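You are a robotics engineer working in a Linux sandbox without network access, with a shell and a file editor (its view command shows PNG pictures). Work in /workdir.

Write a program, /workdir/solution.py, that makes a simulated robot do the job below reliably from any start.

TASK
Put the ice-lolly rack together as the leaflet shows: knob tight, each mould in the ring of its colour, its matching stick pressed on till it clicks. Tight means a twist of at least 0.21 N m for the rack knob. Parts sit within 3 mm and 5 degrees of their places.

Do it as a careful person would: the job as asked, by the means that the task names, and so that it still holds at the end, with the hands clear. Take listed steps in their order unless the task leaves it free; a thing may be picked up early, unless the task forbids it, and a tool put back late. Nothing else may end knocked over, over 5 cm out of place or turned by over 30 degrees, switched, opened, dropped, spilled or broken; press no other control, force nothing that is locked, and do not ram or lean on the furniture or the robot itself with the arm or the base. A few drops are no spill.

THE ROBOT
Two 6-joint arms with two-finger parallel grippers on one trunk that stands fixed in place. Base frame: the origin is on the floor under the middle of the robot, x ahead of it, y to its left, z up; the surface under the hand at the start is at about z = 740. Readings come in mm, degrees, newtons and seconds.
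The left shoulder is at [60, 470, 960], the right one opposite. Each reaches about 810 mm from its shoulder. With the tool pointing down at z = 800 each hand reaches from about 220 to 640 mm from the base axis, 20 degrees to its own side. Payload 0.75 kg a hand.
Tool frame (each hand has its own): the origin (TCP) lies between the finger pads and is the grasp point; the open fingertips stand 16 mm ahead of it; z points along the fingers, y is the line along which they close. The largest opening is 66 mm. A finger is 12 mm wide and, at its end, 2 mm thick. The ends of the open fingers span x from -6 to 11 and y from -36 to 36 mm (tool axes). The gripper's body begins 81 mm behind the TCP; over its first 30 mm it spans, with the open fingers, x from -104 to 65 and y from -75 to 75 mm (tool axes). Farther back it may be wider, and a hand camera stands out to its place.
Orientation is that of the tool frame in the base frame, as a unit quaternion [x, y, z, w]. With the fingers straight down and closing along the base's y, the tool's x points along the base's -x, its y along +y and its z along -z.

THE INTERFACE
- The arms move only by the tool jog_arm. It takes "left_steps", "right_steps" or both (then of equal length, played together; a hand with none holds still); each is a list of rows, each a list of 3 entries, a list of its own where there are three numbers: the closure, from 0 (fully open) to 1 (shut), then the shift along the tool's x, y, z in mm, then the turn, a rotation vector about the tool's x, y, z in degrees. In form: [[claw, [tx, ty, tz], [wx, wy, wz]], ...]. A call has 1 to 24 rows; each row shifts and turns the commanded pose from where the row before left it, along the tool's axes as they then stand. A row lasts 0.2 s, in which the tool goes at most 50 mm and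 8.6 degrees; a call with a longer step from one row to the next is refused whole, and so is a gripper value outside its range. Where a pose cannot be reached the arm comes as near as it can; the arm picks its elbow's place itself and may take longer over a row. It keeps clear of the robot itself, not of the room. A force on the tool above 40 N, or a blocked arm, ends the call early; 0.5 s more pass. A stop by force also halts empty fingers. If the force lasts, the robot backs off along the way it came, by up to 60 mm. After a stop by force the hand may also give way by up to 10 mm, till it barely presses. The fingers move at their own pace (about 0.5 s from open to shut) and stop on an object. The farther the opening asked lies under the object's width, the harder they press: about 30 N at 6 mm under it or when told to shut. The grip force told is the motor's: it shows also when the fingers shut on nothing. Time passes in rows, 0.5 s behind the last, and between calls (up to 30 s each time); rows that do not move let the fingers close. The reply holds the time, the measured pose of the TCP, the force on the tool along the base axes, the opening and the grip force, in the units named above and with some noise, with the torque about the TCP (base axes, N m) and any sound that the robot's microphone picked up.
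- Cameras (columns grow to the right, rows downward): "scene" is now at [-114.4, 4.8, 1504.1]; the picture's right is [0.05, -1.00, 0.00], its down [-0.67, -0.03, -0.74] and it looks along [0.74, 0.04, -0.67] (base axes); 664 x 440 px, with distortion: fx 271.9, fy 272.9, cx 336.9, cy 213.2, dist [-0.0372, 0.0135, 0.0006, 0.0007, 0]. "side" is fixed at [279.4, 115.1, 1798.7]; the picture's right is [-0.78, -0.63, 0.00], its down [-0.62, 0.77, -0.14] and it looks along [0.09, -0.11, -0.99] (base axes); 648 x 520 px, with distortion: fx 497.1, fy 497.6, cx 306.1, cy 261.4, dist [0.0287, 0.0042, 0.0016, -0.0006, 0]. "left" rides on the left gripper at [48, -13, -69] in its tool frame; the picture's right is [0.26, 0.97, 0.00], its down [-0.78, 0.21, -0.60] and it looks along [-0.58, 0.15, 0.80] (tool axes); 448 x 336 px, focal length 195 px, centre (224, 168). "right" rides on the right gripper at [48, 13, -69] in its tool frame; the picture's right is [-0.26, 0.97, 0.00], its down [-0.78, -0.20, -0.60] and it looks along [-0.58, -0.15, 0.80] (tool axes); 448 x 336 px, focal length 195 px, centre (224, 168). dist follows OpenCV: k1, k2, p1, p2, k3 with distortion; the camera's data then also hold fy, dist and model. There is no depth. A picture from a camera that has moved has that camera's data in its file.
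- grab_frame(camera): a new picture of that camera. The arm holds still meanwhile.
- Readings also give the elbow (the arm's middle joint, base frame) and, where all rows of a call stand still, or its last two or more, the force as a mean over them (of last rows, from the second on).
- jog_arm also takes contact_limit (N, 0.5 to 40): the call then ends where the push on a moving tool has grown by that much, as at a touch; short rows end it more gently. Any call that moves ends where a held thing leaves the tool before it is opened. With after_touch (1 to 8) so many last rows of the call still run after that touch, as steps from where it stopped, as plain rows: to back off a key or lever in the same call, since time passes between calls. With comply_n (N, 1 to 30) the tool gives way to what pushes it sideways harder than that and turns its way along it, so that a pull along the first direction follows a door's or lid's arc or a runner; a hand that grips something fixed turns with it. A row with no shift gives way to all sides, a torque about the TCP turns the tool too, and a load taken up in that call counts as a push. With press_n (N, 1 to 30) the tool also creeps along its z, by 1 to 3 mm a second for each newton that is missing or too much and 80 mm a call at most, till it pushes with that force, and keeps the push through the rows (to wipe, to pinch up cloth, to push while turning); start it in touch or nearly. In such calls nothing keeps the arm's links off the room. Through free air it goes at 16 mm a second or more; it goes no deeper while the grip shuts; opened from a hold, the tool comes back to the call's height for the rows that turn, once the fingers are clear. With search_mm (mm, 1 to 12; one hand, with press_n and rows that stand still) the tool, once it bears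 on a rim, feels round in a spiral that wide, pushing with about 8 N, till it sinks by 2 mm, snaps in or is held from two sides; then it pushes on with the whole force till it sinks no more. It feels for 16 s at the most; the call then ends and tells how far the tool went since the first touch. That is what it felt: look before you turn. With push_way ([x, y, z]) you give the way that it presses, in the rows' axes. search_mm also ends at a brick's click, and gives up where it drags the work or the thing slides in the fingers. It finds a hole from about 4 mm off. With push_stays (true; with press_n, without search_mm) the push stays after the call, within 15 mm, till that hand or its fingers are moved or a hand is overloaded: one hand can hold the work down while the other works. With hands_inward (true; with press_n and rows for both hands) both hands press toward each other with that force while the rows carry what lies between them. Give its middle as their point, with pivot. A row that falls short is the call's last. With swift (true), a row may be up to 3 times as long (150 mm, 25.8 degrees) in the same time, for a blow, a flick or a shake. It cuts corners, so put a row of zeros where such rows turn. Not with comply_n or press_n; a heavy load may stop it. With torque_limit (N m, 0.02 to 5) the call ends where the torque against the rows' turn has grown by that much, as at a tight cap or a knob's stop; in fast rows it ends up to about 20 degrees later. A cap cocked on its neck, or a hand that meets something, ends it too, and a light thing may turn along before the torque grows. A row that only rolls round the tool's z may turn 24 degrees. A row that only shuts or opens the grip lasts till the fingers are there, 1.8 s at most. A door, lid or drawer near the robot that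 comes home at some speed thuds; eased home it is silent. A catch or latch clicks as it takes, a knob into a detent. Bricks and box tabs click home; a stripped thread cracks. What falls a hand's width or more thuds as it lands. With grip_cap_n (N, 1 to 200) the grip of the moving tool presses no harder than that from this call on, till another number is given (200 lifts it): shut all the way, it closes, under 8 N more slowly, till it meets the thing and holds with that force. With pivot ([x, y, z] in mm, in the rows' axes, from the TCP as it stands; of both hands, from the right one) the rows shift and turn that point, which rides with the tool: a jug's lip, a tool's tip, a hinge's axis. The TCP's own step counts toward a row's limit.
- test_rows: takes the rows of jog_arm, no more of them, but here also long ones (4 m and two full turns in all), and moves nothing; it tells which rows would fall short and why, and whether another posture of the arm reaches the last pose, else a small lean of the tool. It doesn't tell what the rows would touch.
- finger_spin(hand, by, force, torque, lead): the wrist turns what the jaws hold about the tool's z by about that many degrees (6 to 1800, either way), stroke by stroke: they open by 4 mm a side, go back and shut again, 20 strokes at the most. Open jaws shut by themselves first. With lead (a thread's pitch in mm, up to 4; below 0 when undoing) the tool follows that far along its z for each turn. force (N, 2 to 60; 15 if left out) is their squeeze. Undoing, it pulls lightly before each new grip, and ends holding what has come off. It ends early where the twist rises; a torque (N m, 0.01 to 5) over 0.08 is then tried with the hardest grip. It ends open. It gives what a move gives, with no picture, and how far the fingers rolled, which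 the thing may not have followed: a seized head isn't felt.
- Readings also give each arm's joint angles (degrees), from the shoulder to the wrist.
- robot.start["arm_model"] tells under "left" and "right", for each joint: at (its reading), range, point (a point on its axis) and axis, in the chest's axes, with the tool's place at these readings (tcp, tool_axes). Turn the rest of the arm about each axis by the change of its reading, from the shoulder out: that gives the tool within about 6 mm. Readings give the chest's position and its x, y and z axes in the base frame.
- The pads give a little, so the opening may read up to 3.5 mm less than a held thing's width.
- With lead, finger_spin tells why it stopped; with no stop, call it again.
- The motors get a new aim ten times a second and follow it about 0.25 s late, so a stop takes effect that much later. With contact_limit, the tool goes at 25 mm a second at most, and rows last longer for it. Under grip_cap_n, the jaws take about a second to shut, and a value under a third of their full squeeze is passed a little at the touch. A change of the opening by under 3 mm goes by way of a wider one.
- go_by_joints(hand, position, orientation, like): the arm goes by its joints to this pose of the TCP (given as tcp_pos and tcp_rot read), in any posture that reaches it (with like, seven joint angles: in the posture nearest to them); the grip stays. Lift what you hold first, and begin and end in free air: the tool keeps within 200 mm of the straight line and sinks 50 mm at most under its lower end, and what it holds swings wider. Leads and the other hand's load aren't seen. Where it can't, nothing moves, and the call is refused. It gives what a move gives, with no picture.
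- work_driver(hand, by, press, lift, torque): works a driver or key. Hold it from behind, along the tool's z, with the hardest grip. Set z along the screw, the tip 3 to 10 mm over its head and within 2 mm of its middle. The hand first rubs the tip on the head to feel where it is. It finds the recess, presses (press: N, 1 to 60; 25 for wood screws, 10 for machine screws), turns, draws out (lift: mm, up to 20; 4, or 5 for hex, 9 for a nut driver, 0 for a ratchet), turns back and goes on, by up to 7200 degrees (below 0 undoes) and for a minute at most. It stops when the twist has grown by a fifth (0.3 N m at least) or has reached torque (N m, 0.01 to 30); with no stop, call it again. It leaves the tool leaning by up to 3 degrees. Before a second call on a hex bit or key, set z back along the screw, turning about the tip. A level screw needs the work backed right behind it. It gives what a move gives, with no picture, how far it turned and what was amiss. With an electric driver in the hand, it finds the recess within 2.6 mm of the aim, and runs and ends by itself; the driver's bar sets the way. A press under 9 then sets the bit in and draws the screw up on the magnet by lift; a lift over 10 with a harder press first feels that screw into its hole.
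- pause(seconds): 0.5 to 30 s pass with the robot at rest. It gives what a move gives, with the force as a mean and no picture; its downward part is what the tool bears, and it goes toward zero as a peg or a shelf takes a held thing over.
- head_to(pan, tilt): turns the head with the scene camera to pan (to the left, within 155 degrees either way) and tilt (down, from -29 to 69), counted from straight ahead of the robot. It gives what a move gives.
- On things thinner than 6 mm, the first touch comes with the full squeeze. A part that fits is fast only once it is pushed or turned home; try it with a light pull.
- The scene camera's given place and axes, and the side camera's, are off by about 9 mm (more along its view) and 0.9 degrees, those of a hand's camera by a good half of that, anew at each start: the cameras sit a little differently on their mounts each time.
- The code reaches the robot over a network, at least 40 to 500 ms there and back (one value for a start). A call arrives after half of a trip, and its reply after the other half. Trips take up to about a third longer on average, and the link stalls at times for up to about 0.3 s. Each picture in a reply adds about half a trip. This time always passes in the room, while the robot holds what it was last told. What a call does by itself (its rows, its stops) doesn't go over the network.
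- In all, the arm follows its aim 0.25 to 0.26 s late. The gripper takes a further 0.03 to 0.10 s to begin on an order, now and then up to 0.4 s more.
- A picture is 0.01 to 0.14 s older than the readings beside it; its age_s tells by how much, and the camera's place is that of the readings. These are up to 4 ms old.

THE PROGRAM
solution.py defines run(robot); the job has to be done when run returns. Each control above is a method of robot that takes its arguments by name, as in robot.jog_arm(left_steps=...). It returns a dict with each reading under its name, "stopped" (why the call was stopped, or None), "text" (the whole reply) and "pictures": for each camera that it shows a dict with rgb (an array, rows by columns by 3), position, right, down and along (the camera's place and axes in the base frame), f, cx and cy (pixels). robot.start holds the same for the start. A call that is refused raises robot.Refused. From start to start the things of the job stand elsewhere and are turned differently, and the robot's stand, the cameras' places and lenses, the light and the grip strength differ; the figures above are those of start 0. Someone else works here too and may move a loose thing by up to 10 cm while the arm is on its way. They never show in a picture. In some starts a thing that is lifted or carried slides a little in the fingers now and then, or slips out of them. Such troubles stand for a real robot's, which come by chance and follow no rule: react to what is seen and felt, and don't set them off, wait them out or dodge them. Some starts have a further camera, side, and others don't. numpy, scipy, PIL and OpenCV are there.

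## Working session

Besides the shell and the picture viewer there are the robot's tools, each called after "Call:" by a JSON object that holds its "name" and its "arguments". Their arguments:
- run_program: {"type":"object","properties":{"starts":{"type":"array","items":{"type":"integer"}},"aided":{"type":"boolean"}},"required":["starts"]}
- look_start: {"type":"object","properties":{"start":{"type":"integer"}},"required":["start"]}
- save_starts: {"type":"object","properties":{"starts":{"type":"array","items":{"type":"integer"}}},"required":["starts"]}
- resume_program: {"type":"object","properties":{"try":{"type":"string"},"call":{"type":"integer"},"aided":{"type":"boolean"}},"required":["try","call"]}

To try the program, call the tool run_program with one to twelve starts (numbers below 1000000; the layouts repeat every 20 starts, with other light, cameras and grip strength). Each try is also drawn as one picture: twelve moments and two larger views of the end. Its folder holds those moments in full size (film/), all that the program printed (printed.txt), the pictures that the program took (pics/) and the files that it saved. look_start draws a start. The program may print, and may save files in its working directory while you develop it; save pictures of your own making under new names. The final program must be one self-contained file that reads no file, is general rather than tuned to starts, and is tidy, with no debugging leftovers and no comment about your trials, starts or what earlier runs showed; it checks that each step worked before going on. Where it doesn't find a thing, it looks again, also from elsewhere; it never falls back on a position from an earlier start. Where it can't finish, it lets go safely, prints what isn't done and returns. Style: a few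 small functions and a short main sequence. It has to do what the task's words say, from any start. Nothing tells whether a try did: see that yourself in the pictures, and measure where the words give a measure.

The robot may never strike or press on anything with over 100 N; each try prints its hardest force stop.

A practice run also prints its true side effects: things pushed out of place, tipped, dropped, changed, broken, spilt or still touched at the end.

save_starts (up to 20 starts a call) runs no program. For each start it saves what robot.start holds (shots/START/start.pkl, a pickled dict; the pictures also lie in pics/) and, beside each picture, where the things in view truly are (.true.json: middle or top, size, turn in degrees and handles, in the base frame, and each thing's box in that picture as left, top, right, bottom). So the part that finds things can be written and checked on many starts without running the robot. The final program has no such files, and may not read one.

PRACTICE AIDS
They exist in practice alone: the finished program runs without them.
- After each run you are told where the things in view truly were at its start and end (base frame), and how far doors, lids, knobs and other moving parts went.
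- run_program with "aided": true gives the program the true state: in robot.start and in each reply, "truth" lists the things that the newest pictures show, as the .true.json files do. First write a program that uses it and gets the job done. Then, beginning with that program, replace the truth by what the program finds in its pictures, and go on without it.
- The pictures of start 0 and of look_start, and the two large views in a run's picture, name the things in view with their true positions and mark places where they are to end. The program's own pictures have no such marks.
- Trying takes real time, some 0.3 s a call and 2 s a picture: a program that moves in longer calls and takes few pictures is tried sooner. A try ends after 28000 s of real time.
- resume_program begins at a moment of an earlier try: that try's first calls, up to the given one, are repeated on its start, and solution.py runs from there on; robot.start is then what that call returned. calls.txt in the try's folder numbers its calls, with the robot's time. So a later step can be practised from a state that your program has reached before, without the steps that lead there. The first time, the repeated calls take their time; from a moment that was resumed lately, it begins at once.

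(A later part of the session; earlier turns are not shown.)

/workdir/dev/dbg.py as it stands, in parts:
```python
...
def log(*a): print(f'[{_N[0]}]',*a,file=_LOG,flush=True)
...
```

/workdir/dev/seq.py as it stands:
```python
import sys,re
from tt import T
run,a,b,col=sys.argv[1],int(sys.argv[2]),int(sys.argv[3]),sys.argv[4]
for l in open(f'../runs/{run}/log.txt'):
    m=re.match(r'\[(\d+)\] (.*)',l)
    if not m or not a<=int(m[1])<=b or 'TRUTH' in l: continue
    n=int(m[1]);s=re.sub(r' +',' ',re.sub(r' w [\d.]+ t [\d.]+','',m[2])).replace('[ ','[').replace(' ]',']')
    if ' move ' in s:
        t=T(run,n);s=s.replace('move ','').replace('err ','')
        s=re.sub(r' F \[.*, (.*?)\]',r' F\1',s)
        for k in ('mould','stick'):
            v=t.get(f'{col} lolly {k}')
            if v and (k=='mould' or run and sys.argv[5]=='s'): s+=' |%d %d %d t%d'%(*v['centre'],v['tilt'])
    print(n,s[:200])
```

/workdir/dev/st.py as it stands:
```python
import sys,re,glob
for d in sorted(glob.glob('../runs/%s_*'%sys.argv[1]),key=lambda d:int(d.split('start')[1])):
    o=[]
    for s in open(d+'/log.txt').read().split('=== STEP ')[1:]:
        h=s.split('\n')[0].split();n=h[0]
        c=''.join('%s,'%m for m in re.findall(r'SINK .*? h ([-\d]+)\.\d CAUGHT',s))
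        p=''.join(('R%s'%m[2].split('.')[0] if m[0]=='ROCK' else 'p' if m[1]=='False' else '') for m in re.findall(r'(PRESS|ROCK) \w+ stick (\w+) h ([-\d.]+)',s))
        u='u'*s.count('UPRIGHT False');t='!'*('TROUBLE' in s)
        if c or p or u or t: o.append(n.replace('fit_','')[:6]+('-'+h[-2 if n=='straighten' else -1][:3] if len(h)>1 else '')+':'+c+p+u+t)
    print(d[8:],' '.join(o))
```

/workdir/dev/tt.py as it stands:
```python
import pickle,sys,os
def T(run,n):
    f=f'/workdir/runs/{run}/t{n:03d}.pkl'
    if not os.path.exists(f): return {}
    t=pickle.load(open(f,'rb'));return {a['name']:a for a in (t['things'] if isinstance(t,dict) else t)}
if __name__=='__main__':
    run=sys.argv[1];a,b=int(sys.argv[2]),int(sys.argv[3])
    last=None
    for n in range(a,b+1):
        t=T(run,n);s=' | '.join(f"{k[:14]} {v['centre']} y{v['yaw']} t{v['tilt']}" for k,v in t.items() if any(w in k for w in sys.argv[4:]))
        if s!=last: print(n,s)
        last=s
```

Call:
{"name": "run_program", "arguments": {"starts": [101,102,103,104,106,107,110,111,113,115,117,119], "aided": true}}

```text
start 101: the program ran to its end; ended at 812 s after 620 calls; force stops 0; side effects: none; picture: runs/029_start101/film.png
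truly, at the start (base frame, mm): lolly stand middle [458.0, -8.0, 774.0], turned -86.0 degrees; lolly rack plate middle [627.0, 230.0, 770.0], turned -90.0 degrees; red lolly mould middle [497.0, 230.0, 789.0], turned 180.0 degrees; orange lolly mould middle [427.0, 300.0, 789.0], turned 180.0 degrees; yellow lolly mould middle [497.0, 160.0, 789.0], turned 180.0 degrees; green lolly mould middle [427.0, 160.0, 789.0], turned 180.0 degrees; blue lolly mould middle [497.0, 300.0, 789.0], turned 180.0 degrees; purple lolly mould middle [427.0, 230.0, 789.0], turned 180.0 degrees; rack knob middle [627.0, 85.0, 767.0], turned 180.0 degrees; red lolly stick middle [444.0, -355.0, 807.0], turned 165.0 degrees; orange lolly stick middle [512.0, -373.0, 807.0], turned 165.0 degrees; yellow lolly stick middle [548.0, -238.0, 807.0], turned 165.0 degrees; green lolly stick middle [480.0, -220.0, 807.0], turned 165.0 degrees; blue lolly stick middle [462.0, -288.0, 807.0], turned 165.0 degrees; purple lolly stick middle [530.0, -306.0, 807.0], turned 165.0 degrees; stick block middle [496.0, -297.0, 774.0], turned -105.0 degrees
truly, at the end (base frame, mm): lolly stand middle [311.0, -26.0, 774.0], turned -91.0 degrees; lolly rack plate middle [310.0, -26.0, 792.0], turned -91.0 degrees; red lolly mould middle [269.0, 40.0, 793.0], turned -180.0 degrees; orange lolly mould middle [268.0, -26.0, 793.0], turned -178.0 degrees; yellow lolly mould middle [267.0, -92.0, 793.0], turned 179.0 degrees; green lolly mould middle [353.0, 39.0, 793.0], turned -180.0 degrees; blue lolly mould middle [352.0, -27.0, 793.0], turned 180.0 degrees; purple lolly mould middle [351.0, -94.0, 793.0], turned -178.0 degrees; rack knob middle [311.0, -26.0, 814.0], turned 155.0 degrees; red lolly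 stick middle [269.0, 40.0, 827.0], turned 180.0 degrees; orange lolly stick middle [267.0, -26.0, 827.0], turned -179.0 degrees; yellow lolly stick middle [267.0, -92.0, 827.0], turned 180.0 degrees; green lolly stick middle [353.0, 39.0, 827.0], turned 180.0 degrees; blue lolly stick middle [351.0, -27.0, 827.0], turned 180.0 degrees; purple lolly stick middle [351.0, -94.0, 827.0], turned -180.0 degrees; stick block middle [496.0, -297.0, 774.0], turned -105.0 degrees
The rack is complete.

start 102: the program ran to its end; ended at 990 s after 669 calls; force stops 0; side effects: none; picture: runs/029_start102/film.png
truly, at the start (base frame, mm): lolly stand middle [477.0, -15.0, 774.0], turned -97.0 degrees; lolly rack plate middle [627.0, 230.0, 770.0], turned -90.0 degrees; red lolly mould middle [503.0, 232.0, 789.0], turned 179.0 degrees; orange lolly mould middle [434.0, 303.0, 789.0], turned 179.0 degrees; yellow lolly mould middle [502.0, 162.0, 789.0], turned 179.0 degrees; green lolly mould middle [432.0, 163.0, 789.0], turned 179.0 degrees; blue lolly mould middle [504.0, 302.0, 789.0], turned 179.0 degrees; purple lolly mould middle [433.0, 233.0, 789.0], turned 179.0 degrees; rack knob middle [627.0, 85.0, 767.0], turned 180.0 degrees; red lolly stick middle [456.0, -354.0, 807.0], turned -175.0 degrees; orange lolly stick middle [525.0, -348.0, 807.0], turned -175.0 degrees; yellow lolly stick middle [514.0, -209.0, 807.0], turned -175.0 degrees; green lolly stick middle [444.0, -215.0, 807.0], turned -175.0 degrees; blue lolly stick middle [450.0, -284.0, 807.0], turned -175.0 degrees; purple lolly stick middle [519.0, -279.0, 807.0], turned -175.0 degrees; stick block middle [485.0, -282.0, 774.0], turned -85.0 degrees
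truly, at the end (base frame, mm): lolly stand middle [303.0, -28.0, 774.0], turned -95.0 degrees; lolly rack plate middle [303.0, -29.0, 792.0], turned -95.0 degrees; red lolly mould middle [267.0, 40.0, 793.0], turned -171.0 degrees; orange lolly mould middle [261.0, -25.0, 793.0], turned 175.0 degrees; yellow lolly mould middle [255.0, -91.0, 793.0], turned 175.0 degrees; green lolly mould middle [350.0, 33.0, 793.0], turned 174.0 degrees; blue lolly mould middle [344.0, -33.0, 793.0], turned 174.0 degrees; purple lolly mould middle [339.0, -98.0, 793.0], turned 173.0 degrees; rack knob middle [303.0, -28.0, 814.0], turned 157.0 degrees; red lolly stick middle [267.0, 40.0, 826.0], turned -177.0 degrees; orange lolly stick middle [260.0, -25.0, 827.0], turned 174.0 degrees; yellow lolly stick middle [256.0, -91.0, 827.0], turned 174.0 degrees; green lolly stick middle [350.0, 33.0, 827.0], turned 174.0 degrees; blue lolly stick middle [344.0, -33.0, 827.0], turned 174.0 degrees; purple lolly stick middle [339.0, -98.0, 827.0], turned 175.0 degrees; stick block middle [485.0, -282.0, 774.0], turned -85.0 degrees
The rack is complete.

start 103: the program ran to its end; ended at 1301 s after 736 calls; force stops 0; side effects: none; picture: runs/029_start103/film.png
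truly, at the start (base frame, mm): lolly stand middle [468.0, -9.0, 774.0], turned -98.0 degrees; lolly rack plate middle [627.0, 230.0, 770.0], turned -90.0 degrees; red lolly mould middle [497.0, 230.0, 789.0], turned 180.0 degrees; orange lolly mould middle [427.0, 300.0, 789.0], turned 180.0 degrees; yellow lolly mould middle [497.0, 160.0, 789.0], turned 180.0 degrees; green lolly mould middle [427.0, 160.0, 789.0], turned 180.0 degrees; blue lolly mould middle [497.0, 300.0, 789.0], turned 180.0 degrees; purple lolly mould middle [427.0, 230.0, 789.0], turned 180.0 degrees; rack knob middle [627.0, 85.0, 767.0], turned 180.0 degrees; red lolly stick middle [448.0, -347.0, 807.0], turned -178.0 degrees; orange lolly stick middle [518.0, -345.0, 807.0], turned -178.0 degrees; yellow lolly stick middle [514.0, -205.0, 807.0], turned -178.0 degrees; green lolly stick middle [444.0, -207.0, 807.0], turned -178.0 degrees; blue lolly stick middle [446.0, -277.0, 807.0], turned -178.0 degrees; purple lolly stick middle [516.0, -275.0, 807.0], turned -178.0 degrees; stick block middle [481.0, -276.0, 774.0], turned -88.0 degrees
truly, at the end (base frame, mm): lolly stand middle [310.0, -24.0, 774.0], turned -96.0 degrees; lolly rack plate middle [310.0, -24.0, 792.0], turned -96.0 degrees; red lolly mould middle [274.0, 45.0, 793.0], turned 176.0 degrees; orange lolly mould middle [267.0, -19.0, 793.0], turned -171.0 degrees; yellow lolly mould middle [261.0, -85.0, 793.0], turned 176.0 degrees; green lolly mould middle [358.0, 36.0, 793.0], turned 177.0 degrees; blue lolly mould middle [351.0, -28.0, 793.0], turned 176.0 degrees; purple lolly mould middle [344.0, -94.0, 793.0], turned 175.0 degrees; rack knob middle [310.0, -24.0, 814.0], turned 155.0 degrees; red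 lolly stick middle [274.0, 45.0, 827.0], turned 174.0 degrees; orange lolly stick middle [267.0, -19.0, 828.0], turned 162.0 degrees; yellow lolly stick middle [261.0, -85.0, 827.0], turned 174.0 degrees; green lolly stick middle [359.0, 36.0, 827.0], turned 173.0 degrees; blue lolly stick middle [351.0, -28.0, 827.0], turned 174.0 degrees; purple lolly stick middle [344.0, -94.0, 827.0], turned 174.0 degrees; stick block middle [481.0, -276.0, 774.0], turned -88.0 degrees
The rack is complete.

start 104: the program ran to its end; ended at 866 s after 625 calls; force stops 0; side effects: none; picture: runs/029_start104/film.png
truly, at the start (base frame, mm): lolly stand middle [477.0, -16.0, 774.0], turned -97.0 degrees; lolly rack plate middle [627.0, 230.0, 770.0], turned -90.0 degrees; red lolly mould middle [492.0, 233.0, 789.0], turned -178.0 degrees; orange lolly mould middle [420.0, 301.0, 789.0], turned -178.0 degrees; yellow lolly mould middle [494.0, 163.0, 789.0], turned -178.0 degrees; green lolly mould middle [424.0, 161.0, 789.0], turned -178.0 degrees; blue lolly mould middle [490.0, 303.0, 789.0], turned -178.0 degrees; purple lolly mould middle [422.0, 231.0, 789.0], turned -178.0 degrees; rack knob middle [627.0, 85.0, 767.0], turned 180.0 degrees; red lolly stick middle [430.0, -321.0, 807.0], turned 177.0 degrees; orange lolly stick middle [500.0, -325.0, 807.0], turned 177.0 degrees; yellow lolly stick middle [508.0, -186.0, 807.0], turned 177.0 degrees; green lolly stick middle [438.0, -182.0, 807.0], turned 177.0 degrees; blue lolly stick middle [434.0, -252.0, 807.0], turned 177.0 degrees; purple lolly stick middle [504.0, -255.0, 807.0], turned 177.0 degrees; stick block middle [469.0, -254.0, 774.0], turned -93.0 degrees
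truly, at the end (base frame, mm): lolly stand middle [301.0, -22.0, 774.0], turned -96.0 degrees; lolly rack plate middle [301.0, -22.0, 792.0], turned -96.0 degrees; red lolly mould middle [265.0, 47.0, 793.0], turned 177.0 degrees; orange lolly mould middle [259.0, -18.0, 793.0], turned 177.0 degrees; yellow lolly mould middle [252.0, -84.0, 793.0], turned 179.0 degrees; green lolly mould middle [349.0, 39.0, 793.0], turned 177.0 degrees; blue lolly mould middle [342.0, -27.0, 793.0], turned 177.0 degrees; purple lolly mould middle [337.0, -92.0, 793.0], turned 172.0 degrees; rack knob middle [301.0, -22.0, 814.0], turned 155.0 degrees; red lolly stick middle [264.0, 47.0, 827.0], turned 173.0 degrees; orange lolly stick middle [258.0, -18.0, 826.0], turned 173.0 degrees; yellow lolly stick middle [252.0, -84.0, 826.0], turned 174.0 degrees; green lolly stick middle [348.0, 39.0, 827.0], turned 173.0 degrees; blue lolly stick middle [341.0, -27.0, 827.0], turned 173.0 degrees; purple lolly stick middle [338.0, -92.0, 827.0], turned 172.0 degrees; stick block middle [469.0, -254.0, 774.0], turned -93.0 degrees
The rack is complete.

start 106: the program ran to its end; ended at 873 s after 634 calls; force stops 0; side effects: none; picture: runs/029_start106/film.png
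truly, at the start (base frame, mm): lolly stand middle [527.0, 21.0, 774.0], turned -88.0 degrees; lolly rack plate middle [671.0, 265.0, 770.0], turned -92.0 degrees; red lolly mould middle [537.0, 289.0, 789.0], turned -175.0 degrees; orange lolly mould middle [461.0, 354.0, 789.0], turned -175.0 degrees; yellow lolly mould middle [542.0, 220.0, 789.0], turned -175.0 degrees; green lolly mould middle [472.0, 214.0, 789.0], turned -175.0 degrees; blue lolly mould middle [531.0, 359.0, 789.0], turned -175.0 degrees; purple lolly mould middle [467.0, 284.0, 789.0], turned -175.0 degrees; rack knob middle [667.0, 120.0, 767.0], turned 178.0 degrees; red lolly stick middle [498.0, -284.0, 807.0], turned 171.0 degrees; orange lolly stick middle [567.0, -294.0, 807.0], turned 171.0 degrees; yellow lolly stick middle [588.0, -156.0, 807.0], turned 171.0 degrees; green lolly stick middle [519.0, -145.0, 807.0], turned 171.0 degrees; blue lolly stick middle [508.0, -214.0, 807.0], turned 171.0 degrees; purple lolly stick middle [578.0, -225.0, 807.0], turned 171.0 degrees; stick block middle [543.0, -220.0, 774.0], turned -99.0 degrees
truly, at the end (base frame, mm): lolly stand middle [303.0, -23.0, 774.0], turned -92.0 degrees; lolly rack plate middle [303.0, -23.0, 792.0], turned -92.0 degrees; red lolly mould middle [264.0, 44.0, 793.0], turned -178.0 degrees; orange lolly mould middle [260.0, -21.0, 793.0], turned -177.0 degrees; yellow lolly mould middle [259.0, -87.0, 793.0], turned -177.0 degrees; green lolly mould middle [347.0, 41.0, 793.0], turned -176.0 degrees; blue lolly mould middle [345.0, -26.0, 793.0], turned -177.0 degrees; purple lolly mould middle [343.0, -91.0, 793.0], turned -177.0 degrees; rack knob middle [303.0, -23.0, 814.0], turned 157.0 degrees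; red lolly stick middle [263.0, 44.0, 827.0], turned 178.0 degrees; orange lolly stick middle [260.0, -21.0, 827.0], turned 177.0 degrees; yellow lolly stick middle [259.0, -87.0, 827.0], turned 178.0 degrees; green lolly stick middle [347.0, 41.0, 827.0], turned 177.0 degrees; blue lolly stick middle [345.0, -26.0, 827.0], turned 178.0 degrees; purple lolly stick middle [343.0, -91.0, 827.0], turned 177.0 degrees; mould board middle [498.0, 288.0, 750.0], turned -85.0 degrees
start_knob: the knob is not where it was
The rack is complete.

start 107: the program ran to its end; ended at 1025 s after 751 calls; force stops 0; side effects: none; picture: runs/029_start107/film.png
truly, at the start (base frame, mm): lolly stand middle [459.0, -12.0, 774.0], turned -88.0 degrees; lolly rack plate middle [620.0, 218.0, 770.0], turned -89.0 degrees; red lolly mould middle [497.0, 230.0, 789.0], turned 180.0 degrees; orange lolly mould middle [427.0, 300.0, 789.0], turned 180.0 degrees; yellow lolly mould middle [497.0, 160.0, 789.0], turned 180.0 degrees; green lolly mould middle [427.0, 160.0, 789.0], turned 180.0 degrees; blue lolly mould middle [497.0, 300.0, 789.0], turned 180.0 degrees; purple lolly mould middle [427.0, 230.0, 789.0], turned 180.0 degrees; rack knob middle [622.0, 73.0, 767.0], turned -179.0 degrees; red lolly stick middle [448.0, -344.0, 807.0], turned -176.0 degrees; orange lolly stick middle [518.0, -340.0, 807.0], turned -176.0 degrees; yellow lolly stick middle [509.0, -200.0, 807.0], turned -176.0 degrees; green lolly stick middle [439.0, -205.0, 807.0], turned -176.0 degrees; blue lolly stick middle [443.0, -274.0, 807.0], turned -176.0 degrees; purple lolly stick middle [513.0, -270.0, 807.0], turned -176.0 degrees; mould board middle [462.0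, 230.0, 750.0], turned -90.0 degrees
truly, at the end (base frame, mm): lolly stand middle [312.0, -19.0, 774.0], turned -90.0 degrees; lolly rack plate middle [312.0, -19.0, 792.0], turned -90.0 degrees; red lolly mould middle [270.0, 47.0, 793.0], turned 178.0 degrees; orange lolly mould middle [271.0, -19.0, 793.0], turned -179.0 degrees; yellow lolly mould middle [270.0, -85.0, 793.0], turned -177.0 degrees; green lolly mould middle [354.0, 46.0, 793.0], turned 174.0 degrees; blue lolly mould middle [355.0, -19.0, 793.0], turned -178.0 degrees; purple lolly mould middle [355.0, -85.0, 793.0], turned -179.0 degrees; rack knob middle [312.0, -19.0, 814.0], turned 158.0 degrees; red lolly stick middle [271.0, 47.0, 826.0], turned 177.0 degrees; orange lolly stick middle [271.0, -19.0, 827.0], turned 180.0 degrees; yellow lolly stick middle [270.0, -85.0, 827.0], turned 179.0 degrees; green lolly stick middle [354.0, 46.0, 827.0], turned 174.0 degrees; blue lolly stick middle [354.0, -19.0, 827.0], turned 180.0 degrees; purple lolly stick middle [354.0, -85.0, 827.0], turned 180.0 degrees; stick block middle [478.0, -272.0, 774.0], turned -87.0 degrees
The rack is complete.

start 110: the program ran to its end; ended at 1073 s after 771 calls; force stops 0; side effects: none; picture: runs/029_start110/film.png
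truly, at the start (base frame, mm): lolly stand middle [469.0, -62.0, 774.0], turned -93.0 degrees; lolly rack plate middle [627.0, 180.0, 770.0], turned -90.0 degrees; red lolly mould middle [483.0, 188.0, 789.0], turned -174.0 degrees; orange lolly mould middle [406.0, 249.0, 789.0], turned -174.0 degrees; yellow lolly mould middle [491.0, 118.0, 789.0], turned -174.0 degrees; green lolly mould middle [422.0, 110.0, 789.0], turned -174.0 degrees; blue lolly mould middle [476.0, 257.0, 789.0], turned -174.0 degrees; purple lolly mould middle [414.0, 180.0, 789.0], turned -174.0 degrees; rack knob middle [627.0, 35.0, 767.0], turned 180.0 degrees; red lolly stick middle [474.0, -386.0, 807.0], turned -170.0 degrees; orange lolly stick middle [542.0, -373.0, 807.0], turned -170.0 degrees; yellow lolly stick middle [517.0, -235.0, 807.0], turned -170.0 degrees; green lolly stick middle [449.0, -248.0, 807.0], turned -170.0 degrees; blue lolly stick middle [461.0, -317.0, 807.0], turned -170.0 degrees; purple lolly stick middle [530.0, -304.0, 807.0], turned -170.0 degrees; mould board middle [449.0, 184.0, 750.0], turned -84.0 degrees
truly, at the end (base frame, mm): lolly stand middle [288.0, -38.0, 774.0], turned -92.0 degrees; lolly rack plate middle [289.0, -39.0, 792.0], turned -92.0 degrees; red lolly mould middle [249.0, 28.0, 793.0], turned -176.0 degrees; orange lolly mould middle [247.0, -37.0, 793.0], turned -173.0 degrees; yellow lolly mould middle [243.0, -103.0, 793.0], turned -175.0 degrees; green lolly mould middle [334.0, 25.0, 793.0], turned -166.0 degrees; blue lolly mould middle [331.0, -41.0, 793.0], turned -173.0 degrees; purple lolly mould middle [327.0, -107.0, 793.0], turned -174.0 degrees; rack knob middle [288.0, -38.0, 814.0], turned 153.0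 degrees; red lolly stick middle [249.0, 28.0, 827.0], turned 178.0 degrees; orange lolly stick middle [247.0, -37.0, 827.0], turned 178.0 degrees; yellow lolly stick middle [243.0, -103.0, 827.0], turned 178.0 degrees; green lolly stick middle [334.0, 25.0, 827.0], turned 174.0 degrees; blue lolly stick middle [332.0, -41.0, 827.0], turned 177.0 degrees; purple lolly stick middle [327.0, -108.0, 827.0], turned 179.0 degrees; stick block middle [496.0, -311.0, 774.0], turned -80.0 degrees
The rack is complete.

start 111: the program ran to its end; ended at 923 s after 698 calls; force stops 0; side effects: none; picture: runs/029_start111/film.png
truly, at the start (base frame, mm): lolly stand middle [478.0, -31.0, 774.0], turned -88.0 degrees; lolly rack plate middle [624.0, 223.0, 770.0], turned -91.0 degrees; red lolly mould middle [497.0, 230.0, 789.0], turned 180.0 degrees; orange lolly mould middle [427.0, 300.0, 789.0], turned 180.0 degrees; yellow lolly mould middle [497.0, 160.0, 789.0], turned 180.0 degrees; green lolly mould middle [427.0, 160.0, 789.0], turned 180.0 degrees; blue lolly mould middle [497.0, 300.0, 789.0], turned 180.0 degrees; purple lolly mould middle [427.0, 230.0, 789.0], turned 180.0 degrees; rack knob middle [620.0, 78.0, 767.0], turned 179.0 degrees; red lolly stick middle [441.0, -354.0, 807.0], turned 172.0 degrees; orange lolly stick middle [510.0, -364.0, 807.0], turned 172.0 degrees; yellow lolly stick middle [530.0, -225.0, 807.0], turned 172.0 degrees; green lolly stick middle [461.0, -215.0, 807.0], turned 172.0 degrees; blue lolly stick middle [451.0, -285.0, 807.0], turned 172.0 degrees; purple lolly stick middle [520.0, -295.0, 807.0], turned 172.0 degrees; stick block middle [486.0, -290.0, 774.0], turned -98.0 degrees
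truly, at the end (base frame, mm): lolly stand middle [306.0, -30.0, 774.0], turned -90.0 degrees; lolly rack plate middle [306.0, -30.0, 792.0], turned -90.0 degrees; red lolly mould middle [264.0, 35.0, 793.0], turned -180.0 degrees; orange lolly mould middle [264.0, -30.0, 793.0], turned -178.0 degrees; yellow lolly mould middle [263.0, -97.0, 793.0], turned -166.0 degrees; green lolly mould middle [348.0, 35.0, 793.0], turned -180.0 degrees; blue lolly mould middle [348.0, -31.0, 793.0], turned -175.0 degrees; purple lolly mould middle [348.0, -97.0, 793.0], turned -179.0 degrees; rack knob middle [306.0, -30.0, 814.0], turned 154.0 degrees; red lolly stick middle [265.0, 35.0, 827.0], turned 179.0 degrees; orange lolly stick middle [264.0, -30.0, 827.0], turned 180.0 degrees; yellow lolly stick middle [263.0, -97.0, 827.0], turned 179.0 degrees; green lolly stick middle [347.0, 35.0, 827.0], turned -180.0 degrees; blue lolly stick middle [348.0, -31.0, 827.0], turned -180.0 degrees; purple lolly stick middle [348.0, -97.0, 827.0], turned -180.0 degrees; stick block middle [486.0, -290.0, 774.0], turned -98.0 degrees
The rack is complete.

start 113: the program ran to its end; ended at 949 s after 697 calls; force stops 0; side effects: none; picture: runs/029_start113/film.png
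truly, at the start (base frame, mm): lolly stand middle [453.0, -10.0, 774.0], turned -84.0 degrees; lolly rack plate middle [627.0, 230.0, 770.0], turned -90.0 degrees; red lolly mould middle [496.0, 237.0, 789.0], turned -177.0 degrees; orange lolly mould middle [422.0, 304.0, 789.0], turned -177.0 degrees; yellow lolly mould middle [499.0, 168.0, 789.0], turned -177.0 degrees; green lolly mould middle [429.0, 164.0, 789.0], turned -177.0 degrees; blue lolly mould middle [492.0, 307.0, 789.0], turned -177.0 degrees; purple lolly mould middle [426.0, 234.0, 789.0], turned -177.0 degrees; rack knob middle [627.0, 85.0, 767.0], turned 180.0 degrees; red lolly stick middle [476.0, -353.0, 807.0], turned -166.0 degrees; orange lolly stick middle [544.0, -336.0, 807.0], turned -166.0 degrees; yellow lolly stick middle [510.0, -201.0, 807.0], turned -166.0 degrees; green lolly stick middle [442.0, -218.0, 807.0], turned -166.0 degrees; blue lolly stick middle [459.0, -286.0, 807.0], turned -166.0 degrees; purple lolly stick middle [527.0, -269.0, 807.0], turned -166.0 degrees; stick block middle [493.0, -277.0, 774.0], turned -76.0 degrees
truly, at the end (base frame, mm): lolly stand middle [321.0, -17.0, 774.0], turned -89.0 degrees; lolly rack plate middle [321.0, -17.0, 792.0], turned -89.0 degrees; red lolly mould middle [277.0, 48.0, 793.0], turned -177.0 degrees; orange lolly mould middle [280.0, -18.0, 793.0], turned -175.0 degrees; yellow lolly mould middle [280.0, -84.0, 793.0], turned -176.0 degrees; green lolly mould middle [362.0, 50.0, 793.0], turned -176.0 degrees; blue lolly mould middle [363.0, -17.0, 793.0], turned -177.0 degrees; purple lolly mould middle [364.0, -82.0, 793.0], turned -175.0 degrees; rack knob middle [321.0, -17.0, 814.0], turned 157.0 degrees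; red lolly stick middle [278.0, 48.0, 827.0], turned 180.0 degrees; orange lolly stick middle [280.0, -18.0, 827.0], turned 179.0 degrees; yellow lolly stick middle [280.0, -84.0, 826.0], turned -180.0 degrees; green lolly stick middle [361.0, 50.0, 827.0], turned -180.0 degrees; blue lolly stick middle [364.0, -17.0, 827.0], turned 179.0 degrees; purple lolly stick middle [363.0, -83.0, 827.0], turned -180.0 degrees; stick block middle [493.0, -277.0, 774.0], turned -76.0 degrees
The rack is complete.

start 115: the program ran to its end; ended at 944 s after 687 calls; force stops 0; side effects: none; picture: runs/029_start115/film.png
truly, at the start (base frame, mm): lolly stand middle [460.0, -1.0, 774.0], turned -91.0 degrees; lolly rack plate middle [627.0, 230.0, 770.0], turned -90.0 degrees; red lolly mould middle [492.0, 240.0, 789.0], turned -174.0 degrees; orange lolly mould middle [415.0, 303.0, 789.0], turned -174.0 degrees; yellow lolly mould middle [500.0, 171.0, 789.0], turned -174.0 degrees; green lolly mould middle [430.0, 163.0, 789.0], turned -174.0 degrees; blue lolly mould middle [484.0, 310.0, 789.0], turned -174.0 degrees; purple lolly mould middle [422.0, 233.0, 789.0], turned -174.0 degrees; rack knob middle [627.0, 85.0, 767.0], turned 180.0 degrees; red lolly stick middle [445.0, -377.0, 807.0], turned 177.0 degrees; orange lolly stick middle [515.0, -380.0, 807.0], turned 177.0 degrees; yellow lolly stick middle [522.0, -240.0, 807.0], turned 177.0 degrees; green lolly stick middle [452.0, -237.0, 807.0], turned 177.0 degrees; blue lolly stick middle [449.0, -307.0, 807.0], turned 177.0 degrees; purple lolly stick middle [519.0, -310.0, 807.0], turned 177.0 degrees; mould board middle [457.0, 237.0, 750.0], turned -84.0 degrees
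truly, at the end (base frame, mm): lolly stand middle [296.0, -23.0, 774.0], turned -92.0 degrees; lolly rack plate middle [296.0, -23.0, 792.0], turned -92.0 degrees; red lolly mould middle [257.0, 44.0, 793.0], turned -174.0 degrees; orange lolly mould middle [255.0, -21.0, 793.0], turned -173.0 degrees; yellow lolly mould middle [252.0, -88.0, 793.0], turned -174.0 degrees; green lolly mould middle [340.0, 41.0, 793.0], turned -176.0 degrees; blue lolly mould middle [338.0, -25.0, 793.0], turned -175.0 degrees; purple lolly mould middle [335.0, -91.0, 793.0], turned -178.0 degrees; rack knob middle [296.0, -23.0, 814.0], turned 156.0 degrees; red lolly stick middle [257.0, 44.0, 826.0], turned 177.0 degrees; orange lolly stick middle [256.0, -22.0, 827.0], turned 175.0 degrees; yellow lolly stick middle [252.0, -88.0, 827.0], turned 176.0 degrees; green lolly stick middle [340.0, 41.0, 827.0], turned 177.0 degrees; blue lolly stick middle [337.0, -25.0, 827.0], turned 176.0 degrees; purple lolly stick middle [335.0, -91.0, 826.0], turned 176.0 degrees; stick block middle [484.0, -309.0, 774.0], turned -93.0 degrees
The rack is complete.

start 117: the program ran to its end; ended at 1101 s after 651 calls; force stops 0; side effects: none; picture: runs/029_start117/film.png
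truly, at the start (base frame, mm): lolly stand middle [492.0, -18.0, 774.0], turned -88.0 degrees; lolly rack plate middle [627.0, 230.0, 770.0], turned -90.0 degrees; red lolly mould middle [497.0, 230.0, 789.0], turned 180.0 degrees; orange lolly mould middle [427.0, 300.0, 789.0], turned 180.0 degrees; yellow lolly mould middle [497.0, 160.0, 789.0], turned 180.0 degrees; green lolly mould middle [427.0, 160.0, 789.0], turned 180.0 degrees; blue lolly mould middle [497.0, 300.0, 789.0], turned 180.0 degrees; purple lolly mould middle [427.0, 230.0, 789.0], turned 180.0 degrees; rack knob middle [627.0, 85.0, 767.0], turned 180.0 degrees; red lolly stick middle [466.0, -331.0, 807.0], turned -174.0 degrees; orange lolly stick middle [536.0, -324.0, 807.0], turned -174.0 degrees; yellow lolly stick middle [521.0, -185.0, 807.0], turned -174.0 degrees; green lolly stick middle [452.0, -192.0, 807.0], turned -174.0 degrees; blue lolly stick middle [459.0, -262.0, 807.0], turned -174.0 degrees; purple lolly stick middle [529.0, -254.0, 807.0], turned -174.0 degrees; mould board middle [462.0, 230.0, 750.0], turned -90.0 degrees
truly, at the end (base frame, mm): lolly stand middle [314.0, -18.0, 774.0], turned -92.0 degrees; lolly rack plate middle [314.0, -19.0, 792.0], turned -92.0 degrees; red lolly mould middle [273.0, 49.0, 793.0], turned -178.0 degrees; orange lolly mould middle [271.0, -18.0, 793.0], turned -180.0 degrees; yellow lolly mould middle [269.0, -84.0, 793.0], turned 179.0 degrees; green lolly mould middle [358.0, 45.0, 793.0], turned -176.0 degrees; blue lolly mould middle [356.0, -21.0, 793.0], turned -176.0 degrees; purple lolly mould middle [353.0, -87.0, 793.0], turned -178.0 degrees; rack knob middle [314.0, -18.0, 814.0], turned 158.0 degrees;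 red lolly stick middle [273.0, 49.0, 827.0], turned 177.0 degrees; orange lolly stick middle [270.0, -18.0, 827.0], turned 178.0 degrees; yellow lolly stick middle [269.0, -84.0, 827.0], turned 177.0 degrees; green lolly stick middle [358.0, 45.0, 827.0], turned 177.0 degrees; blue lolly stick middle [357.0, -20.0, 827.0], turned -178.0 degrees; purple lolly stick middle [353.0, -87.0, 827.0], turned 178.0 degrees; stick block middle [494.0, -258.0, 774.0], turned -84.0 degrees
The rack is complete.

start 119: the program ran to its end; ended at 996 s after 718 calls; force stops 0; side effects: none; picture: runs/029_start119/film.png
truly, at the start (base frame, mm): lolly stand middle [458.0, -17.0, 774.0], turned -92.0 degrees; lolly rack plate middle [627.0, 230.0, 770.0], turned -90.0 degrees; red lolly mould middle [497.0, 230.0, 789.0], turned 180.0 degrees; orange lolly mould middle [427.0, 300.0, 789.0], turned 180.0 degrees; yellow lolly mould middle [497.0, 160.0, 789.0], turned 180.0 degrees; green lolly mould middle [427.0, 160.0, 789.0], turned 180.0 degrees; blue lolly mould middle [497.0, 300.0, 789.0], turned 180.0 degrees; purple lolly mould middle [427.0, 230.0, 789.0], turned 180.0 degrees; rack knob middle [627.0, 85.0, 767.0], turned 180.0 degrees; red lolly stick middle [471.0, -357.0, 807.0], turned -168.0 degrees; orange lolly stick middle [540.0, -342.0, 807.0], turned -168.0 degrees; yellow lolly stick middle [511.0, -205.0, 807.0], turned -168.0 degrees; green lolly stick middle [443.0, -220.0, 807.0], turned -168.0 degrees; blue lolly stick middle [457.0, -288.0, 807.0], turned -168.0 degrees; purple lolly stick middle [526.0, -274.0, 807.0], turned -168.0 degrees; stick block middle [491.0, -281.0, 774.0], turned -78.0 degrees
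truly, at the end (base frame, mm): lolly stand middle [318.0, -18.0, 774.0], turned -93.0 degrees; lolly rack plate middle [318.0, -18.0, 792.0], turned -93.0 degrees; red lolly mould middle [280.0, 50.0, 793.0], turned -177.0 degrees; orange lolly mould middle [277.0, -16.0, 793.0], turned 179.0 degrees; yellow lolly mould middle [273.0, -82.0, 793.0], turned 178.0 degrees; green lolly mould middle [363.0, 46.0, 793.0], turned 175.0 degrees; blue lolly mould middle [360.0, -21.0, 793.0], turned 179.0 degrees; purple lolly mould middle [357.0, -86.0, 793.0], turned 179.0 degrees; rack knob middle [318.0, -18.0, 814.0], turned 158.0 degrees; red lolly stick middle [280.0, 50.0, 827.0], turned 177.0 degrees; orange lolly stick middle [277.0, -16.0, 827.0], turned 177.0 degrees; yellow lolly stick middle [273.0, -82.0, 827.0], turned 177.0 degrees; green lolly stick middle [364.0, 45.0, 827.0], turned 173.0 degrees; blue lolly stick middle [360.0, -21.0, 827.0], turned 177.0 degrees; purple lolly stick middle [357.0, -86.0, 827.0], turned 176.0 degrees; stick block middle [491.0, -281.0, 774.0], turned -78.0 degrees
The rack is complete.
```

```bash
cd /workdir/dev; python3 st.py 029; for d in ../runs/029_*; do echo -n "${d:12}: "; grep -h TRUTH $d/log.txt | awk '{k=$3" "$4" "$5; if($3=="rack"||$3=="lolly"&&$4=="stand")k=$3" "$4; t[k]=$NF} END{for(k in t) if(t[k]>1) printf "%s=%s; ",k,t[k]; print ""}'; done
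```

```text
029_start101 mould-red:12,12,
029_start102 start_:12, mould-pur:19, mould-yel:12, mould-red:12,12,13,13, stick-red:pR6ppR2
029_start103 mould-ora:13,14,13,13, mould-red:13,13,13,13, stick-gre:pR2 stick-ora:pR0ppR0ppR-1
029_start104 stick-pur:pR0 stick-yel:pR2
029_start106 start_:! mould-pur:12,11,
029_start107 mould-pur:13,13, mould-yel:13,13,13,12,13,12, mould-ora:13, mould-red:13,13,13,13, stick-gre:pR6ppR6ppR6p stick-red:pR0
029_start110 plate:11,15,18,23, start_:12, mould-pur:11, mould-yel:12, mould-ora:30,30,30,30,30,30, mould-red:12,12,12, stick-blu:pR0 stick-gre:pR6ppR6ppR6ppR1
029_start111 start_:12, mould-blu:12,12,12,12,12,12, mould-gre:12,12,12,12, mould-ora:12,12,12,12, mould-red:12, stick-yel:pR2
029_start113 mould-pur:27, mould-yel:12,12,14,14, mould-ora:12,13,12,12,12,12,12,12,12, stick-blu:pR-0 stick-ora:pR1 stick-red:pR0
029_start115 mould-pur:50,46, mould-blu:43,12, mould-gre:12,12, mould-ora:12,13,13,13,13,13, mould-red:12,13,13, stick-ora:pR2
029_start117 mould-red:13, stick-blu:pR5ppR1 stick-gre:pR2
029_start119 start_:12, mould-ora:13,12,13,12, mould-red:13,12, stick-gre:pR5ppR4ppR6p
start101: 
start102: 
start103: orange lolly stick=4; blue lolly stick=2; 
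start104: 
start106: 
start107: orange lolly stick=2; 
start110: red lolly stick=2; orange lolly stick=2; blue lolly stick=3; 
start111: yellow lolly stick=2; 
start113: 
start115: orange lolly stick=3; 
start117: green lolly stick=2; 
start119: 
```

View /workdir/runs/029_start103/film.png

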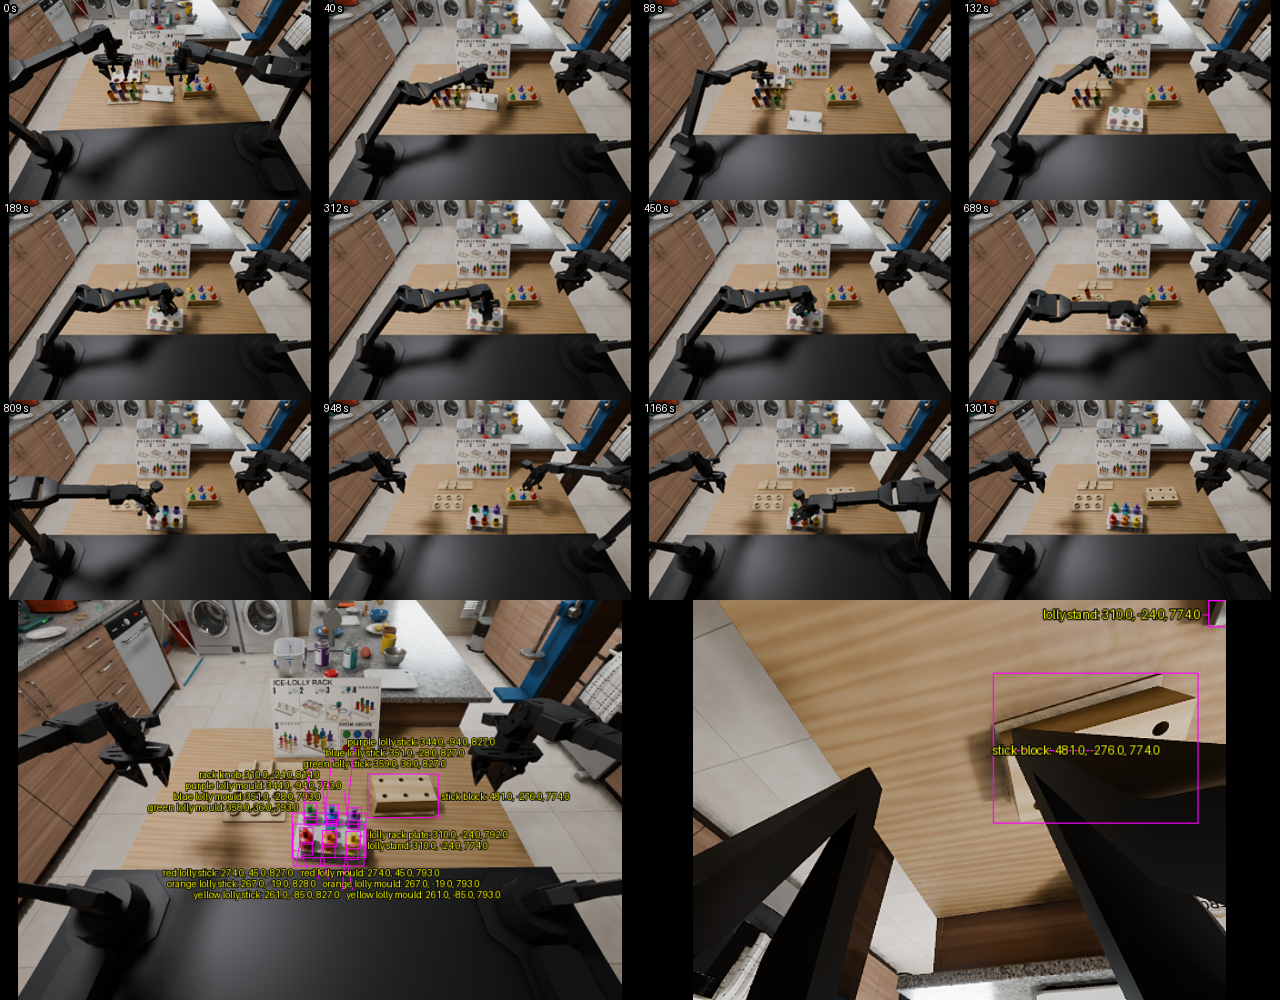

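```bash
cd /workdir/dev; cat > k8.py <<'E'
import sys,glob,re,collections
H=collections.Counter()
for r in sys.argv[1:]:
  for d in sorted(glob.glob('../runs/%s_*'%r)):
    t={}
    for m in re.finditer(r'TRUTH (.*?) \[(.*?)\] (\S+) (\S+)',open(d+'/log.txt').read()): t[m[1]]=(eval(m[2]),float(m[4]))
    for k,(c,a) in t.items():
        if 'lolly' in k or 'knob' in k:
            H[k.split()[-1],a]+=1
            if a>2: print(d[8:],k,c,a,t.get(k.replace('stick','mould')))
print(sorted(H.items()))
E
python3 k8.py 020 024 028 029; python3 seq.py 2>&1 | tail -1; grep -n "STEP fit_stick" ../runs/029_start103/log.txt
```

```text
020_start15 yellow lolly stick (257.0, -89.0, 827.0) 3.0 ((257.0, -89.0, 793.0), 0.0)
020_start16 green lolly stick (359.0, 40.0, 828.0) 4.0 ((359.0, 40.0, 793.0), 0.0)
020_start9 yellow lolly stick (275.0, -86.0, 833.0) 4.0 ((274.0, -88.0, 793.0), 0.0)
024_start21 red lolly stick (257.0, 31.0, 827.0) 3.0 ((256.0, 31.0, 793.0), 0.0)
024_start23 red lolly stick (269.0, 50.0, 827.0) 3.0 ((269.0, 50.0, 793.0), 0.0)
024_start24 purple lolly stick (335.0, -91.0, 833.0) 4.0 ((338.0, -91.0, 793.0), 0.0)
024_start32 blue lolly stick (353.0, -23.0, 827.0) 3.0 ((353.0, -24.0, 793.0), 0.0)
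024_start47 yellow lolly stick (280.0, -88.0, 827.0) 3.0 ((279.0, -89.0, 793.0), 0.0)
028_start44 blue lolly stick (351.0, -17.0, 827.0) 3.0 ((351.0, -18.0, 793.0), 0.0)
028_start44 yellow lolly stick (262.0, -79.0, 827.0) 3.0 ((262.0, -79.0, 793.0), 0.0)
028_start48 orange lolly stick (260.0, -27.0, 827.0) 3.0 ((260.0, -27.0, 793.0), 0.0)
028_start49 red lolly stick (280.0, 46.0, 827.0) 3.0 ((280.0, 46.0, 793.0), 0.0)
028_start53 yellow lolly stick (283.0, -83.0, 827.0) 3.0 ((283.0, -83.0, 793.0), 0.0)
028_start66 red lolly stick (261.0, 41.0, 827.0) 3.0 ((261.0, 41.0, 793.0), 0.0)
029_start103 orange lolly stick (267.0, -19.0, 828.0) 4.0 ((267.0, -19.0, 793.0), 0.0)
029_start110 blue lolly stick (332.0, -41.0, 827.0) 3.0 ((332.0, -41.0, 793.0), 0.0)
029_start115 orange lolly stick (256.0, -22.0, 827.0) 3.0 ((255.0, -21.0, 793.0), 0.0)
[(('knob', 0.0), 48), (('mould', 0.0), 288), (('plate', 0.0), 48), (('stand', 0.0), 48), (('stick', 0.0), 116), (('stick', 1.0), 117), (('stick', 2.0), 38), (('stick', 3.0), 13), (('stick', 4.0), 4)]
IndexError: list index out of range
565:[479] === STEP fit_stick purple
606:[512] === STEP fit_stick blue
647:[545] === STEP fit_stick green
699:[585] === STEP fit_stick yellow
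740:[618] === STEP fit_stick orange
848:[701] === STEP fit_stick red
```

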